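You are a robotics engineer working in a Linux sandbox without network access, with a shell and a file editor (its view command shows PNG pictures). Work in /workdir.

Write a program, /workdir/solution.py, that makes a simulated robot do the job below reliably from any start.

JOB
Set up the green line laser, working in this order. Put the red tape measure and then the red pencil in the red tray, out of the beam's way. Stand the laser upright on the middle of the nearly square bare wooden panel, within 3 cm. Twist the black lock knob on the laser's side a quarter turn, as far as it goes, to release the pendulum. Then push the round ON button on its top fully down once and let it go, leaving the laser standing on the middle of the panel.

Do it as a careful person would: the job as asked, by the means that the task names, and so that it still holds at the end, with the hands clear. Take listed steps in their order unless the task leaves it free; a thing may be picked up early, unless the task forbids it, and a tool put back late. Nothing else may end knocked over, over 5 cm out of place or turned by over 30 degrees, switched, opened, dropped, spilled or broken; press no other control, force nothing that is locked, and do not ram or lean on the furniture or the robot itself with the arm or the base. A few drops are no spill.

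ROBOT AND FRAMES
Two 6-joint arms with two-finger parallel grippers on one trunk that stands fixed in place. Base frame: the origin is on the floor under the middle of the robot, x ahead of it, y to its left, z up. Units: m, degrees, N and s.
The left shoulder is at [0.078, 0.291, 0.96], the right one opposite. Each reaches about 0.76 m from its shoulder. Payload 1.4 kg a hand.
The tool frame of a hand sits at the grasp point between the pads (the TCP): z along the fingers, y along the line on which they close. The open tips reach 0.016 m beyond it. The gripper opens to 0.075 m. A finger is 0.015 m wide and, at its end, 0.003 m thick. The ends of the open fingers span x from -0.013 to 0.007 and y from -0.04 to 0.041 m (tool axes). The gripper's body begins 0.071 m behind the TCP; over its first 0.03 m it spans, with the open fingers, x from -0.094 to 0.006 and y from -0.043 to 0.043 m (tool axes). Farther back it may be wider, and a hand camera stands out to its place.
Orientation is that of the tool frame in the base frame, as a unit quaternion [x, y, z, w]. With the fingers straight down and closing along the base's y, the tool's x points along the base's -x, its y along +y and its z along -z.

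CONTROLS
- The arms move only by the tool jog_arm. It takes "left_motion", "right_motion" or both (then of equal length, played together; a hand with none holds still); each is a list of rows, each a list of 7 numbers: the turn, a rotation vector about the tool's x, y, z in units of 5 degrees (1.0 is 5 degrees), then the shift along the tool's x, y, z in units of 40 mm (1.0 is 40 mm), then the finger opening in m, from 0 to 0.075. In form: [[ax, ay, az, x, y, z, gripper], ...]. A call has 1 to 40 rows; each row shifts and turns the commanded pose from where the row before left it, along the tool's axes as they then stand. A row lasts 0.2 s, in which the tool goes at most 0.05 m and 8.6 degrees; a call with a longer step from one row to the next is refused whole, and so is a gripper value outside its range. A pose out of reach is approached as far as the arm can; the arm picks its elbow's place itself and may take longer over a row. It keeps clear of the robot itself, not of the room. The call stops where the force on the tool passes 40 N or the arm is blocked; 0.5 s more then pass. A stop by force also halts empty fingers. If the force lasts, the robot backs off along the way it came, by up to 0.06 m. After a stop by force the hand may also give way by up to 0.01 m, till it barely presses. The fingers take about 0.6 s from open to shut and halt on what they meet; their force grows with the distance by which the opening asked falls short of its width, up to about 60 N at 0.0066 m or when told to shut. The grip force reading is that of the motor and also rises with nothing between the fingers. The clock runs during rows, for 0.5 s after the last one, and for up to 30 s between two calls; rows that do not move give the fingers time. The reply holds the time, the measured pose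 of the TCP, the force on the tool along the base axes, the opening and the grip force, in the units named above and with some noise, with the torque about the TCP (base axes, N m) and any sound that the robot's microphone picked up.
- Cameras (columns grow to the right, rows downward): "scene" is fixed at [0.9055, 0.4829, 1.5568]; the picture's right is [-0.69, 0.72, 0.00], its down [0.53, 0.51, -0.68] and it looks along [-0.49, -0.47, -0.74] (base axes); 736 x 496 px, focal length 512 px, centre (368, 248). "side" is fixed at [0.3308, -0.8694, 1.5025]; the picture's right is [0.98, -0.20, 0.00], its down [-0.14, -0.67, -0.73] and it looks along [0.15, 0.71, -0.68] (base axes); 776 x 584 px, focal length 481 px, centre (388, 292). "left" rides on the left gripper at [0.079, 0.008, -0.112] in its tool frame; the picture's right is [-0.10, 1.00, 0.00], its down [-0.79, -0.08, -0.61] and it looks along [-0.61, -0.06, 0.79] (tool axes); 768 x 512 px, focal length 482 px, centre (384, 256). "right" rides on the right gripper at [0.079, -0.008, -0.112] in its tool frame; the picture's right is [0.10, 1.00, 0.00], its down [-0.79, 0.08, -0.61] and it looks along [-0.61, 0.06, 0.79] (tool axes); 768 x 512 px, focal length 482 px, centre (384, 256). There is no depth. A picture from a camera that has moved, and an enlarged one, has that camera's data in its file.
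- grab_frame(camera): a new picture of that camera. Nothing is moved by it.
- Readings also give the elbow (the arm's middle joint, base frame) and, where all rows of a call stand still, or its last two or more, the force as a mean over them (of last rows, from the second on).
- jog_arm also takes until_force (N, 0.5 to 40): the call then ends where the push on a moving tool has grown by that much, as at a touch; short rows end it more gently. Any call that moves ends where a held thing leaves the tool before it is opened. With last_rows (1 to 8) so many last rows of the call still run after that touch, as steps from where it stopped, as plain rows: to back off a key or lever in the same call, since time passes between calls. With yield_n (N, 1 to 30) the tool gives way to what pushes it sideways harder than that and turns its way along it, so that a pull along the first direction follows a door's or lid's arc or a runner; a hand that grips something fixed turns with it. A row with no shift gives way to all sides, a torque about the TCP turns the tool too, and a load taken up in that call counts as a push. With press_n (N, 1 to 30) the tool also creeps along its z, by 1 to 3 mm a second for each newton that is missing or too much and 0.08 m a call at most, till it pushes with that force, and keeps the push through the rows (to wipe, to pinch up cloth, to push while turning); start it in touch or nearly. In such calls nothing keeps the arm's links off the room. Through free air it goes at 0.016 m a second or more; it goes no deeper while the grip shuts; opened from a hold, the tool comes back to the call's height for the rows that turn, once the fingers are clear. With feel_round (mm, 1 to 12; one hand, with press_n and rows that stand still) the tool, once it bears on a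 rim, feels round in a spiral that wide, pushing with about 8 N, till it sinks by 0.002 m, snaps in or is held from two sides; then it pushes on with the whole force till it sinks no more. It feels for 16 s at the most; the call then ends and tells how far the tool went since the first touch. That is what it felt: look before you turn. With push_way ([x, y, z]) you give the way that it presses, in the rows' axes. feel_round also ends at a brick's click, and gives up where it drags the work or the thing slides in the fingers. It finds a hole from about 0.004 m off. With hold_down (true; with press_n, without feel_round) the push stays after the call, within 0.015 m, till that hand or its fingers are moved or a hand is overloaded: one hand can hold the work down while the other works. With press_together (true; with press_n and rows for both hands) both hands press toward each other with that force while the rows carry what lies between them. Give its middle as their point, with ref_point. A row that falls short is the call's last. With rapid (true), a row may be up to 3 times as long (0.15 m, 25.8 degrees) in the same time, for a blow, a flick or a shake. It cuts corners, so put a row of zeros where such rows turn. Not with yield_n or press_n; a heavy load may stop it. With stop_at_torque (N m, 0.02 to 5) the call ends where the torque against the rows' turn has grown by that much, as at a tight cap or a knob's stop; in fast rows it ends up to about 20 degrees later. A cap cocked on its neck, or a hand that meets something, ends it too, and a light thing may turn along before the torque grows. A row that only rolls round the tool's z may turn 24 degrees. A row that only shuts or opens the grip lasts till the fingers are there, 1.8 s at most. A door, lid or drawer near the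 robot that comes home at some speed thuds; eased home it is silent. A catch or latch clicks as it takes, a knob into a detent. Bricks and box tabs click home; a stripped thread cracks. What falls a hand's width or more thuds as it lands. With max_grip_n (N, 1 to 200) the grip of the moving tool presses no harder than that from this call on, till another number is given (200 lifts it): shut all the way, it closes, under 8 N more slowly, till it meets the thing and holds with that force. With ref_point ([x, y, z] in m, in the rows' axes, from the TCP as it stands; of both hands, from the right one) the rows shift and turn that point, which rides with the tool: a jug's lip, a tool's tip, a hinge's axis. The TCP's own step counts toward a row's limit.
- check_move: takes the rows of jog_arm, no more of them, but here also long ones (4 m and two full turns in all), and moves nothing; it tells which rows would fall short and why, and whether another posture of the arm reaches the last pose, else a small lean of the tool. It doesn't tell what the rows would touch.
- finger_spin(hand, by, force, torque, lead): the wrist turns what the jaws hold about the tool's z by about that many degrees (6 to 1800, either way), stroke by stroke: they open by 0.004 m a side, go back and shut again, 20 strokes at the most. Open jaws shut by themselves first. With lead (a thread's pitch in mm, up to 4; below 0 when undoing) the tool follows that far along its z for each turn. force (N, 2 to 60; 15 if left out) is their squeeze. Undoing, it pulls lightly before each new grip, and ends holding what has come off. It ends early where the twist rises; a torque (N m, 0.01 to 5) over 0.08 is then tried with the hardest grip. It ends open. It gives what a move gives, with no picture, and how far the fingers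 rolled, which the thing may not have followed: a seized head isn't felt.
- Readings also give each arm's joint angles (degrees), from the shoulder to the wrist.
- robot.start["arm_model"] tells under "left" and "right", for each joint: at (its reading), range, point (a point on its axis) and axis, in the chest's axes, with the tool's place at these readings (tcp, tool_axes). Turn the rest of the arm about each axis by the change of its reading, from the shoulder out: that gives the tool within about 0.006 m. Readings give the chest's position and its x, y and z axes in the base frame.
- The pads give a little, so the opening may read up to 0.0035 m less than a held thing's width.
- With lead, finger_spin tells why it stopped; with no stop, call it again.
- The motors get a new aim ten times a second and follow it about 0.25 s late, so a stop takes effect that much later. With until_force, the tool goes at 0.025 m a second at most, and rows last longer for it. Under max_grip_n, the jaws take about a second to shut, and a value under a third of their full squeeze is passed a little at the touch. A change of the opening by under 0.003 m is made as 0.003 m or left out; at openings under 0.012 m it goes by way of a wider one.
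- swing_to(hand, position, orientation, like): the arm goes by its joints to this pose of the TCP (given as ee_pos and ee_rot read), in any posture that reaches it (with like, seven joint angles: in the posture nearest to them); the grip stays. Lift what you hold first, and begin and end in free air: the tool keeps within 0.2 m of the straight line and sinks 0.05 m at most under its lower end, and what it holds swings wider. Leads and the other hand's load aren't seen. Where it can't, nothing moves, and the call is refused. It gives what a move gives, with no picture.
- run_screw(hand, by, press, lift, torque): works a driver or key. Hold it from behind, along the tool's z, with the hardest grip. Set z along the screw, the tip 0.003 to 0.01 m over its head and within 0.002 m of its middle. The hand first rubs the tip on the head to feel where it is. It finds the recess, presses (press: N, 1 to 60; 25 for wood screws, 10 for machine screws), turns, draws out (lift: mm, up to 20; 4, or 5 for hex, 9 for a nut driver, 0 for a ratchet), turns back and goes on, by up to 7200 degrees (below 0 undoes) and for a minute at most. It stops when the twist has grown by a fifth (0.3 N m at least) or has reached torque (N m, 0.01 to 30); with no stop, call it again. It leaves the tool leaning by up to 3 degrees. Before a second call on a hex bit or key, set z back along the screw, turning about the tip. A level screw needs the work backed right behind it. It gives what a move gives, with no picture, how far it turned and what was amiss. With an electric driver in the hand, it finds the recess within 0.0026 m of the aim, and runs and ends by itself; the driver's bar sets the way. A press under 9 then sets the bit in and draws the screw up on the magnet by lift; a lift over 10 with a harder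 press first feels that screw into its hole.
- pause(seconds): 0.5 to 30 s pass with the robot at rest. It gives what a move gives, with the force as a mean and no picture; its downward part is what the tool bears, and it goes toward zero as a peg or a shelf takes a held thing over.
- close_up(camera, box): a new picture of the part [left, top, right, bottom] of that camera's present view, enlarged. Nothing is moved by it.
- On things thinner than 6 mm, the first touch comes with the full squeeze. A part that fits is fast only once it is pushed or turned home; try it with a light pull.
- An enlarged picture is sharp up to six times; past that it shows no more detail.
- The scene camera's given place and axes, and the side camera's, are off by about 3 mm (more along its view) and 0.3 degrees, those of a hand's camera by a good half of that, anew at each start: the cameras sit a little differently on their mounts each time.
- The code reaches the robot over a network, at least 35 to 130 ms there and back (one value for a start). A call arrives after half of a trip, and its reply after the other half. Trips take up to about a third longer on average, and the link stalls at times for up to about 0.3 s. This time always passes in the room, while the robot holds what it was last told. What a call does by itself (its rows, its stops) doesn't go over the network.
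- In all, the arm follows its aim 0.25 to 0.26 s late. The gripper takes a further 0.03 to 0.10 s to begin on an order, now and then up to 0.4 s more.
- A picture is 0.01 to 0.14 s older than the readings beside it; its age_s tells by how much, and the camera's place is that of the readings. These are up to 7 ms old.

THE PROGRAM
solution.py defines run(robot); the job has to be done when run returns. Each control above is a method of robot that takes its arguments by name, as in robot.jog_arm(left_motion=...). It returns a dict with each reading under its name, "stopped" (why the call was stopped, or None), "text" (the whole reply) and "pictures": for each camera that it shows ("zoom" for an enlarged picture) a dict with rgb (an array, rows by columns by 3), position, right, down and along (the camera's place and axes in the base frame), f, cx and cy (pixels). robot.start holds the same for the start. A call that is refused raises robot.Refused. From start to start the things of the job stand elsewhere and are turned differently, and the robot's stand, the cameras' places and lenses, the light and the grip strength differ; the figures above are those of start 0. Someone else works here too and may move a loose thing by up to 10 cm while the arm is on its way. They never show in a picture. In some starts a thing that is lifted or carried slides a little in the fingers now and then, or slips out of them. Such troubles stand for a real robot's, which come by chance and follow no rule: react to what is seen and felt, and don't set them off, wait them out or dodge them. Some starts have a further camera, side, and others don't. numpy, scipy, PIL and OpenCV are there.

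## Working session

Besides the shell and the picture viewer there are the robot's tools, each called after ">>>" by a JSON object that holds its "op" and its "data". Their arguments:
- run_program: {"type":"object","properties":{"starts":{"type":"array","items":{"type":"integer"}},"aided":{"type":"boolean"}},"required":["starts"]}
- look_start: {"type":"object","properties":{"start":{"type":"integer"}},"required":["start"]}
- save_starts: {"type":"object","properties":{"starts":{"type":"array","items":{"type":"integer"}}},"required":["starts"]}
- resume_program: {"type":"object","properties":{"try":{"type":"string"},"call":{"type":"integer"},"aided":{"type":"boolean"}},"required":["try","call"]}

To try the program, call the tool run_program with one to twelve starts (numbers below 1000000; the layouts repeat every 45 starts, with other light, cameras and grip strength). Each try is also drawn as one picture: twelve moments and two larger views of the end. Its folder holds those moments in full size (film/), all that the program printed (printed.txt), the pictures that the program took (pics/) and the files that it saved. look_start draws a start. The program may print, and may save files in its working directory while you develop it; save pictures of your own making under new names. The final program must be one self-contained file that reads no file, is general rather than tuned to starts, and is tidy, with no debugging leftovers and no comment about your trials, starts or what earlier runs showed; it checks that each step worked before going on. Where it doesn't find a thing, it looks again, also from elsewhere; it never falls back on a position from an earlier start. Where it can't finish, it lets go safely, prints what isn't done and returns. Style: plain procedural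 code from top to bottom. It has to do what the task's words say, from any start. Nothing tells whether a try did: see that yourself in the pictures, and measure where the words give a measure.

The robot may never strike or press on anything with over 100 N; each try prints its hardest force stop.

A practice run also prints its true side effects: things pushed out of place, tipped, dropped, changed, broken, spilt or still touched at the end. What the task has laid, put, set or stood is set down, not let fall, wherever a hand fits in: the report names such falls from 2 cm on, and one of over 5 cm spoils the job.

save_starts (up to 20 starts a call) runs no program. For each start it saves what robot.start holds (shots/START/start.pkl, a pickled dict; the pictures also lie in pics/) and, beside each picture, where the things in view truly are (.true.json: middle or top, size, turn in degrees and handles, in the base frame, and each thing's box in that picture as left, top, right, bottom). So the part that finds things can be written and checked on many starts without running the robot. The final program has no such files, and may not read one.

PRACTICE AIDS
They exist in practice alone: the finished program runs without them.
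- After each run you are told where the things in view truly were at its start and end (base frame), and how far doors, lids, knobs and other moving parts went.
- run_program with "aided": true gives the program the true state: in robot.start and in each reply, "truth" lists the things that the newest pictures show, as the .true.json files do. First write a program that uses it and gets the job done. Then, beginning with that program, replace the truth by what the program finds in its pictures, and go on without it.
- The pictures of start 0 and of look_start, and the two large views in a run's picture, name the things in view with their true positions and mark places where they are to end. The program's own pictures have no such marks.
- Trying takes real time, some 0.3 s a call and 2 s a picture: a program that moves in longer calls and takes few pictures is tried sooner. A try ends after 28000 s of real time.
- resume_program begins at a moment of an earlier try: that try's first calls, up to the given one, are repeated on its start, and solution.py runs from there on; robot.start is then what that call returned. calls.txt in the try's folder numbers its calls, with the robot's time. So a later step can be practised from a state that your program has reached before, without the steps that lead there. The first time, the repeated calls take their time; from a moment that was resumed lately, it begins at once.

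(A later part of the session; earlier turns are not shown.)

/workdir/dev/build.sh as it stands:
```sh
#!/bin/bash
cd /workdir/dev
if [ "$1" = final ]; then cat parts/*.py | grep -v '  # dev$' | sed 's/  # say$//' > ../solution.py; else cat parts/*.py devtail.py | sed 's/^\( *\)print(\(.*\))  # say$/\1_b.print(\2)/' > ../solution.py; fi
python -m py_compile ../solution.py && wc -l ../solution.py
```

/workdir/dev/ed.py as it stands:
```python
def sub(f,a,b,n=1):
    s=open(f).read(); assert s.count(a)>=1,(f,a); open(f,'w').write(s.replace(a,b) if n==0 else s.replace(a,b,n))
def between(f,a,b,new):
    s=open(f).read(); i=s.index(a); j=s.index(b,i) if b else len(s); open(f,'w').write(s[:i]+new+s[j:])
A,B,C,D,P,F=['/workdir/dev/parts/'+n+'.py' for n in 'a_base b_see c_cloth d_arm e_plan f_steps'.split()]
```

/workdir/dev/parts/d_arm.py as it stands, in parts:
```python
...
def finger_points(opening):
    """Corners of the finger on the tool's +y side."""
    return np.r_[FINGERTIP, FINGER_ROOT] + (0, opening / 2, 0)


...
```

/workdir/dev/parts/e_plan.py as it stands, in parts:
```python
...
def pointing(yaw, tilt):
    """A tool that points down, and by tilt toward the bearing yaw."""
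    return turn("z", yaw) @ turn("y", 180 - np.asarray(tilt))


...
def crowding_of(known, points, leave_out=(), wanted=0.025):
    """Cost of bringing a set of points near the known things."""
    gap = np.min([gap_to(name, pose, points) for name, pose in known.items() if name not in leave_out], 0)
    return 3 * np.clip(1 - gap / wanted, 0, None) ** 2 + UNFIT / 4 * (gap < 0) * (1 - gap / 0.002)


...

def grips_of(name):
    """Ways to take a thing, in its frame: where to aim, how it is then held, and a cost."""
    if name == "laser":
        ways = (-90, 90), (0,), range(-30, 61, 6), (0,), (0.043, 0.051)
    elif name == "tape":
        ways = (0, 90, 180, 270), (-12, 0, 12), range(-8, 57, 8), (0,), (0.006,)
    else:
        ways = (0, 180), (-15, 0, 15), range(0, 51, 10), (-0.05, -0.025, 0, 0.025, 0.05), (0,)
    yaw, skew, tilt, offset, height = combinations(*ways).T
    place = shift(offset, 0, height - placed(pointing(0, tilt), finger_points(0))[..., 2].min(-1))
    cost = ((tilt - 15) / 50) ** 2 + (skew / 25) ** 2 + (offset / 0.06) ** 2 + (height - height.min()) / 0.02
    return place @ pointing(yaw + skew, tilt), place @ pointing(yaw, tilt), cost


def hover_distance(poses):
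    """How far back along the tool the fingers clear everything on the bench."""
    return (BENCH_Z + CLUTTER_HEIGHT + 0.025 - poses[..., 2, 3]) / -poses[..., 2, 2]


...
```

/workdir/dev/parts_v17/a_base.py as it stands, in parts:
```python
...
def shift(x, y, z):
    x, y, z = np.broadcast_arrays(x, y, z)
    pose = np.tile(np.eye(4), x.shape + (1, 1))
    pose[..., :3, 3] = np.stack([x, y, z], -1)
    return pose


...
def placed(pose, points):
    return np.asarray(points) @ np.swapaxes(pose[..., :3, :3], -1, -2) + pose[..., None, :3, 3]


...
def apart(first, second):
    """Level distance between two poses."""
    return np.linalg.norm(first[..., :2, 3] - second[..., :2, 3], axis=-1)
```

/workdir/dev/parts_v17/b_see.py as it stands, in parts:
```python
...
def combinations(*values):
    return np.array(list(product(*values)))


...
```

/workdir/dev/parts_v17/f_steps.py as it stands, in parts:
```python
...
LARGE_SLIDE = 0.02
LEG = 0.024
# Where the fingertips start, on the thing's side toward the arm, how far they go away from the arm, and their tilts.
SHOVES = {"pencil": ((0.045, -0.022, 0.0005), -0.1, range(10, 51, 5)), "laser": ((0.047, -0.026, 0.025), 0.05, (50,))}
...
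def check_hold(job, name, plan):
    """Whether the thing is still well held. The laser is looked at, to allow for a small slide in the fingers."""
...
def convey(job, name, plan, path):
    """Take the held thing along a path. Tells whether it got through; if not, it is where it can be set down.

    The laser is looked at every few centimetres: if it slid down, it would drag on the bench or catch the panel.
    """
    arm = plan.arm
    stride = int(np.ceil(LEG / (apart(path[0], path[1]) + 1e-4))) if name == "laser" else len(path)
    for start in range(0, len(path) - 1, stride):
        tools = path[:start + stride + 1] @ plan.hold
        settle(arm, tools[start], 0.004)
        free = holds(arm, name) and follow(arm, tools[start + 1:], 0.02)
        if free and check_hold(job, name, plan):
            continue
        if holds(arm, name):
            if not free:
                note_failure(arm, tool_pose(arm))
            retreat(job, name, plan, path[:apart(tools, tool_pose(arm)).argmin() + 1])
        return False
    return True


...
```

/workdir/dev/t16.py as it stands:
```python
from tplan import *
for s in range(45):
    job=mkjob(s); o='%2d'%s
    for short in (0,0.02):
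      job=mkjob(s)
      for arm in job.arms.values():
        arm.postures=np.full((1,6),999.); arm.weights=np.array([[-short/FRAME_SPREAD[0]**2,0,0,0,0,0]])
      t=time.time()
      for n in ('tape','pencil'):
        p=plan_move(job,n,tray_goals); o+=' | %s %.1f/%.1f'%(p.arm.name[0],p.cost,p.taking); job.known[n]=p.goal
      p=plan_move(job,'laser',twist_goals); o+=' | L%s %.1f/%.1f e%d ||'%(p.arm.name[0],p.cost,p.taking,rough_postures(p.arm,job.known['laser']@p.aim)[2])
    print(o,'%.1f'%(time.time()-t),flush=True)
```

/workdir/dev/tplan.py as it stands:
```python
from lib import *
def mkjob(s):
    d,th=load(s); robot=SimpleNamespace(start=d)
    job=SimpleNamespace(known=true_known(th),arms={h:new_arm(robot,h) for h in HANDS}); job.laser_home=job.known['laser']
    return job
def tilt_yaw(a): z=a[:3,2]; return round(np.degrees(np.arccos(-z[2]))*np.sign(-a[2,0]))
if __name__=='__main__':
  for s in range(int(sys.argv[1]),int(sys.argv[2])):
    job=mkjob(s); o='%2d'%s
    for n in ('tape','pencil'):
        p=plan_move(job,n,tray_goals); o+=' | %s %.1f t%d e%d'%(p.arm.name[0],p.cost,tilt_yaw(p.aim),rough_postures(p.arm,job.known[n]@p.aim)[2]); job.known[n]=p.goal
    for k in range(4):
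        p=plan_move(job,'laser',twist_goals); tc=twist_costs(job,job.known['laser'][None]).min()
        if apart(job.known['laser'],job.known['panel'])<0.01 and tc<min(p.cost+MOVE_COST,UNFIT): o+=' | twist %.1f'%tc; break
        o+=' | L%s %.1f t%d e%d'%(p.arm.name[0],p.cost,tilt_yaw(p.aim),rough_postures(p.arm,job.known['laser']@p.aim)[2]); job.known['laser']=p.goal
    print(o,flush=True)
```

View /workdir/dev/z.png

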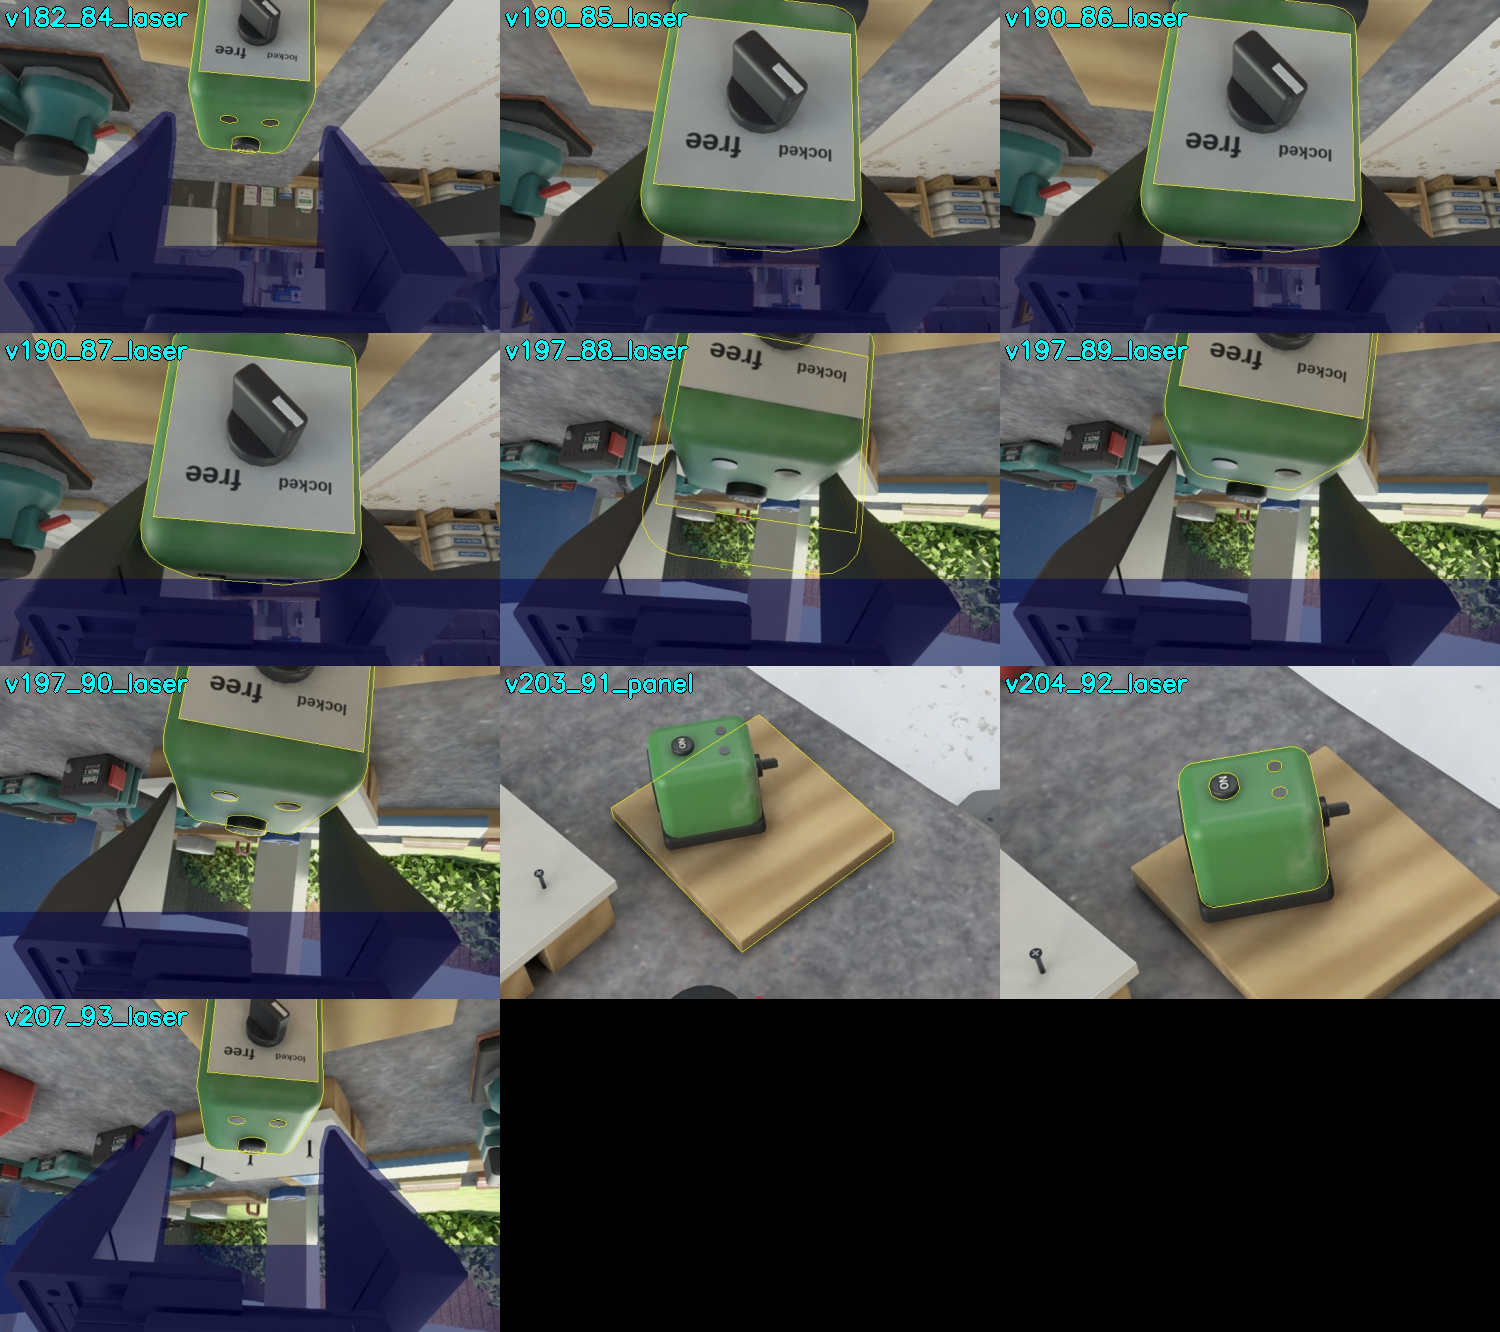

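```bash
cd /workdir/dev && export OMP_NUM_THREADS=1 && python - <<'E'
from ed import *
sub(F,'''    stride = int(np.ceil(LEG / (apart(path[0], path[1]) + 1e-4))) if name == "laser" else len(path)
''','''    legs = max(apart(path[0], path[-1]) / LEG_LENGTH, abs(plan.spin) / LEG_TURN, 1) if name == "laser" else 1
    stride = int(np.ceil((len(path) - 1) / legs))
''')
sub(F,'LEG = 0.024\n','LEG_LENGTH, LEG_TURN = 0.024, 30\n')
sub(F,'        if free and check_hold(job, name, plan):','        if check_hold(job, name, plan) and free:')
sub(P,'(1 - gap / 0.002)','(1 - gap / 0.005)')
between(P,'def grips_of(name):','def hover_distance','''def grips_of(name):
    """Ways to take a thing, in its frame: where to aim, how it is held once the fingers have shut, and a cost."""
    if name == "laser":
        ways = (-90, 90), (0,), range(-30, 61, 6), (0,), (0,), (0.043, 0.051)
    elif name == "tape":
        ways = (0, 90, 180, 270), (-12, 0, 12), range(-8, 57, 8), (0,), (0,), (0.006,)
    else:
        ways = (0, 180), (-15, 0, 15), range(0, 51, 10), (-0.05, -0.025, 0, 0.025, 0.05), (-0.006, 0, 0.006), (0,)
    yaw, skew, tilt, offset, aside, height = combinations(*ways).T
    place = shift(offset, 0, height - placed(pointing(0, tilt), finger_points(0))[..., 2].min(-1))
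    cost = (((tilt - 15) / 50) ** 2 + (skew / 25) ** 2 + (offset / 0.06) ** 2 + (aside / 0.008) ** 2
            + (height - height.min()) / 0.02)
    return shift(0, aside, 0) @ place @ pointing(yaw + skew, tilt), place @ pointing(yaw, tilt), cost


''')
E
time python t26.py | tail -4; (python t25.py pencil 50 > o2.txt & python t16.py > o1.txt; wait); sort -t'|' -k2.9 -n o2.txt | tail -25; cat o1.txt
```

```text
pencil x0.50 g 8 r cost  17.9 taking  17.1 tilt  30 yaw  -15 skew -14| tray     -6 tips   -2
pencil x0.50 g16 r cost   6.1 taking   5.2 tilt   0 yaw    0 skew   0| tray      0 tips    8
pencil x0.56 g 8 r cost  17.6 taking  16.8 tilt  30 yaw  -15 skew -14| tray     -6 tips   -2
pencil x0.56 g16 r cost   6.5 taking   5.6 tilt   0 yaw    0 skew   0| tray      0 tips    8
 5 x0.57 panel  gap 19 | r cost   1.1 taking   0.5 tilt  20 | panel     5 tips    5
26 x0.53 panel  gap 15 | r cost   1.1 taking   0.9 tilt  20 | panel     9 tips   13
26 x0.55 panel  gap 15 | r cost   1.1 taking   0.6 tilt  20 | panel     5 tips    5
37 x0.55 tray   gap 12 | r cost   1.1 taking   0.5 tilt  20 | tray     29 tips  107
44 x0.57 panel  gap 21 | r cost   1.1 taking   0.4 tilt  30 | panel     7 tips    7
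10 x0.49 panel  gap 22 | r cost   1.2 taking   0.5 tilt  20 | panel     6 tips    8
19 x0.47 panel  gap 18 | r cost   1.2 taking   0.8 tilt  20 | panel     6 tips   10
 5 x0.52 panel  gap 15 | r cost   1.3 taking   0.9 tilt  20 | panel     8 tips   11
 6 x0.47 panel  gap  9 | r cost   1.3 taking   1.0 tilt  10 | panel     6 tips    6
 1 x0.53 panel  gap 10 | r cost   1.4 taking   0.9 tilt  20 | panel    10 tips   14
38 x0.60 panel  gap 14 | r cost   1.4 taking   0.3 tilt  30 | panel     7 tips    9
10 x0.55 panel  gap 16 | r cost   1.5 taking   0.4 tilt  30 | panel     5 tips    5
 5 x0.45 panel  gap 11 | r cost   1.6 taking   1.2 tilt  20 | panel     5 tips    9
22 x0.60 panel  gap 13 | r cost   1.6 taking   0.3 tilt  30 | panel     7 tips    8
 8 x0.49 tray   gap  8 | r cost   1.8 taking   1.5 tilt  20 | tray     13 tips   27
22 x0.62 panel  gap 17 | r cost   1.8 taking   0.5 tilt  30 | panel     6 tips    6
39 x0.63 panel  gap 12 | r cost   2.0 taking   1.0 tilt  30 | panel     6 tips    6
20 x0.49 panel  gap  8 | r cost   2.1 taking   0.6 tilt  20 | panel     9 tips   17
22 x0.63 panel  gap  9 | r cost   2.2 taking   1.2 tilt  40 | panel    10 tips   12
 8 x0.45 tray   gap 17 | r cost   2.3 taking   2.0 tilt  20 | tray     14 tips   27
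37 x0.61 panel  gap 15 | r cost   2.5 taking   1.3 tilt  40 | tray     49 tips  198
41 x0.58 tray   gap 22 | r cost   2.5 taking   1.2 tilt  30 | tray     15 tips   26
36 x0.61 tray   gap  9 | r cost   3.0 taking   1.3 tilt  30 | tray     36 tips   50
14 x0.63 panel  gap 18 | r cost   3.1 taking   1.5 tilt  40 | panel    52 tips   56
37 x0.63 panel  gap 11 | r cost   9.8 taking   5.3 tilt  50 | tray     47 tips  202
 0 | r 0.2/0.1 | r 1.1/0.3 | Ll 3.2/0.3 e94 || | r 0.2/0.1 | r 1.1/0.3 | Ll 3.7/0.4 e94 || 1.0
 1 | r 0.9/0.7 | r 1.2/0.2 | Ll 1.7/0.2 e74 || | r 1.1/0.9 | r 1.2/0.2 | Ll 2.7/0.1 e86 || 0.8
 2 | r 1.0/0.5 | r 0.7/0.4 | Ll 1.3/0.9 e56 || | r 1.0/0.5 | r 0.7/0.4 | Ll 13.3/12.3 e43 || 0.9
 3 | r 0.4/0.3 | r 2.1/0.8 | Ll 2.2/0.7 e76 || | r 0.4/0.3 | r 3.2/1.4 | Ll 3.7/0.3 e121 || 0.9
 4 | r 0.6/0.3 | r 2.0/1.4 | Ll 1.0/0.3 e61 || | r 0.6/0.3 | r 3.1/1.2 | Ll 0.8/0.3 e63 || 0.9
 5 | r 0.7/0.1 | r 0.7/0.4 | Ll 2.6/0.1 e125 || | r 0.8/0.1 | r 1.0/0.4 | Ll 2.8/0.2 e125 || 0.9
 6 | r 1.4/0.5 | r 0.8/0.5 | Ll 1.8/1.5 e62 || | r 1.5/0.5 | r 0.9/0.5 | Ll 7.3/1.5 e51 || 0.9
 7 | r 0.3/0.1 | r 1.0/0.2 | Ll 2.5/1.3 e73 || | r 0.3/0.1 | r 1.0/0.2 | Ll 3.6/0.4 e75 || 0.9
 8 | r 0.7/0.5 | r 1.5/0.9 | Ll 2.8/0.4 e76 || | r 1.1/0.7 | r 2.0/0.3 | Ll 2.8/0.5 e71 || 0.9
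 9 | r 0.3/0.2 | r 1.4/0.5 | Ll 3.7/0.9 e112 || | r 0.3/0.2 | r 1.4/0.5 | Ll 4.7/0.9 e106 || 0.8
10 | r 1.2/0.5 | r 1.5/0.1 | Ll 0.3/0.1 e67 || | r 1.3/0.5 | r 1.7/0.1 | Ll 0.3/0.2 e69 || 0.8
11 | r 0.7/0.2 | r 1.2/0.4 | Ll 1.8/0.9 e91 || | r 0.7/0.2 | r 1.2/0.4 | Ll 1.8/0.8 e84 || 0.8
12 | r 0.5/0.4 | r 1.0/0.2 | Ll 2.7/0.1 e103 || | r 0.5/0.4 | r 1.0/0.2 | Ll 2.7/0.1 e104 || 0.9
13 | r 0.8/0.6 | r 1.1/0.2 | Ll 0.5/0.3 e85 || | r 0.8/0.6 | r 1.1/0.4 | Ll 0.5/0.3 e85 || 0.8
14 | r 1.0/0.3 | r 54.9/27.8 | Ll 0.4/0.1 e81 || | r 1.0/0.3 | r 56.0/29.2 | Ll 0.3/0.1 e73 || 0.9
15 | r 1.0/0.4 | r 0.7/0.3 | Ll 0.7/0.1 e126 || | r 1.0/0.4 | r 0.7/0.3 | Ll 0.5/0.1 e121 || 0.8
16 | r 0.3/0.1 | r 1.1/0.4 | Ll 0.4/0.4 e108 || | r 0.3/0.1 | r 1.1/0.4 | Ll 0.4/0.4 e102 || 0.8
17 | r 0.9/0.8 | r 0.9/0.3 | Ll 0.5/0.0 e128 || | r 0.9/0.8 | r 1.0/0.3 | Ll 0.4/0.0 e123 || 0.9
18 | r 0.7/0.1 | r 0.8/0.5 | Ll 2.2/0.5 e121 || | r 0.7/0.1 | r 0.8/0.5 | Ll 2.0/0.6 e114 || 0.8
19 | r 1.1/0.5 | r 1.0/0.5 | Ll 0.5/0.3 e87 || | r 1.1/0.6 | r 1.0/0.5 | Ll 0.5/0.4 e88 || 0.9
20 | r 0.2/0.1 | r 1.3/0.5 | Ll 2.1/1.7 e49 || | r 0.2/0.1 | r 1.4/0.5 | Ll 44.0/22.6 e32 || 0.9
21 | r 0.9/0.2 | r 1.0/0.2 | Ll 1.0/0.3 e113 || | r 0.9/0.2 | r 1.0/0.2 | Ll 0.9/0.3 e108 || 0.9
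22 | r 0.7/0.5 | r 1.2/0.9 | Ll 0.3/0.1 e111 || | r 0.8/0.5 | r 1.3/0.9 | Ll 0.3/0.2 e112 || 0.9
23 | r 0.8/0.3 | r 0.8/0.4 | Ll 1.3/0.4 e101 || | r 0.8/0.3 | r 0.8/0.4 | Ll 1.1/0.4 e94 || 0.8
24 | r 0.7/0.4 | r 1.1/0.4 | Ll 1.1/0.2 e102 || | r 0.9/0.4 | r 1.1/0.4 | Ll 1.2/0.2 e96 || 0.8
25 | r 0.8/0.2 | r 0.7/0.3 | Ll 3.3/0.2 e119 || | r 0.8/0.3 | r 1.2/0.5 | Ll 4.0/0.5 e126 || 0.9
26 | r 0.6/0.2 | r 0.9/0.4 | Lr 2.9/0.6 e52 || | r 0.6/0.2 | r 0.9/0.4 | Lr 3.1/0.7 e59 || 0.9
27 | r 3.5/2.8 | r 3.1/1.3 | Lr 2.9/0.3 e89 || | r 2.4/1.9 | r 2.2/1.1 | Lr 3.5/0.3 e82 || 3.4
28 | r 1.2/0.5 | r 0.9/0.4 | Ll 1.1/0.5 e106 || | r 1.2/0.5 | r 1.0/0.4 | Ll 1.2/0.7 e98 || 0.8
29 | r 1.0/0.5 | r 1.4/0.3 | Ll 5.5/0.1 e93 || | r 1.0/0.5 | r 1.9/0.4 | Ll 5.5/0.1 e86 || 0.8
30 | r 1.1/0.5 | r 0.9/0.3 | Ll 3.1/0.3 e77 || | r 1.1/0.5 | r 0.9/0.3 | Ll 3.0/0.3 e68 || 0.8
31 | r 1.4/0.8 | r 0.9/0.4 | Ll 4.2/0.8 e57 || | r 1.5/1.0 | r 0.7/0.4 | Ll 7.9/2.0 e44 || 0.8
32 | r 0.8/0.3 | r 1.1/0.4 | Ll 0.4/0.1 e81 || | r 1.0/0.4 | r 1.4/0.4 | Ll 0.4/0.2 e82 || 0.8
33 | r 0.6/0.3 | r 1.8/0.8 | Ll 1.4/0.1 e126 || | r 0.6/0.3 | r 2.6/1.2 | Ll 1.4/0.1 e113 || 0.7
34 | r 0.8/0.3 | r 1.2/0.3 | Ll 0.8/0.2 e120 || | r 0.8/0.3 | r 1.1/0.3 | Ll 0.8/0.2 e115 || 0.7
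35 | r 0.9/0.2 | r 1.3/0.1 | Ll 4.6/0.9 e127 || | r 0.9/0.2 | r 1.8/0.3 | Ll 5.9/0.1 e76 || 0.7
36 | r 0.4/0.3 | r 5.5/3.0 | Ll 3.9/0.5 e121 || | r 0.4/0.3 | r 24.6/19.2 | Ll 4.3/0.6 e119 || 0.7
37 | r 0.6/0.5 | r 5.4/2.4 | Ll 0.6/0.4 e58 || | r 0.6/0.5 | r 22.6/16.6 | Ll 0.7/0.5 e57 || 0.7
38 | r 0.9/0.4 | r 0.7/0.4 | Ll 1.2/0.8 e107 || | r 0.9/0.4 | r 0.7/0.4 | Ll 1.9/0.7 e101 || 0.7
39 | r 1.2/0.7 | r 0.8/0.4 | Ll 0.6/0.4 e73 || | r 1.4/0.7 | r 1.2/0.9 | Ll 0.6/0.5 e66 || 0.7
40 | r 1.0/0.4 | r 1.5/0.9 | Ll 2.3/0.3 e99 || | r 1.0/0.4 | r 2.0/0.7 | Ll 1.9/0.3 e93 || 0.8
41 | r 0.2/0.1 | r 2.8/0.6 | Ll 0.5/0.4 e104 || | r 0.2/0.1 | r 2.9/0.8 | Ll 0.5/0.5 e101 || 0.7
42 | r 0.8/0.6 | r 1.2/0.9 | Ll 1.4/0.4 e118 || | r 0.8/0.6 | r 1.2/0.9 | Ll 1.2/0.3 e112 || 0.8
43 | r 0.8/0.3 | r 0.7/0.4 | Ll 0.8/0.5 e62 || | r 0.8/0.3 | r 0.7/0.4 | Ll 0.9/0.6 e58 || 0.7
44 | r 0.8/0.3 | r 0.7/0.4 | Ll 0.4/0.2 e113 || | r 0.8/0.3 | r 0.7/0.4 | Ll 0.3/0.2 e107 || 0.8
real	0m9.342s
user	0m8.321s
sys	0m0.852s
```

```bash
cd /workdir/dev && ./build.sh
```

```text
1563 ../solution.py
```

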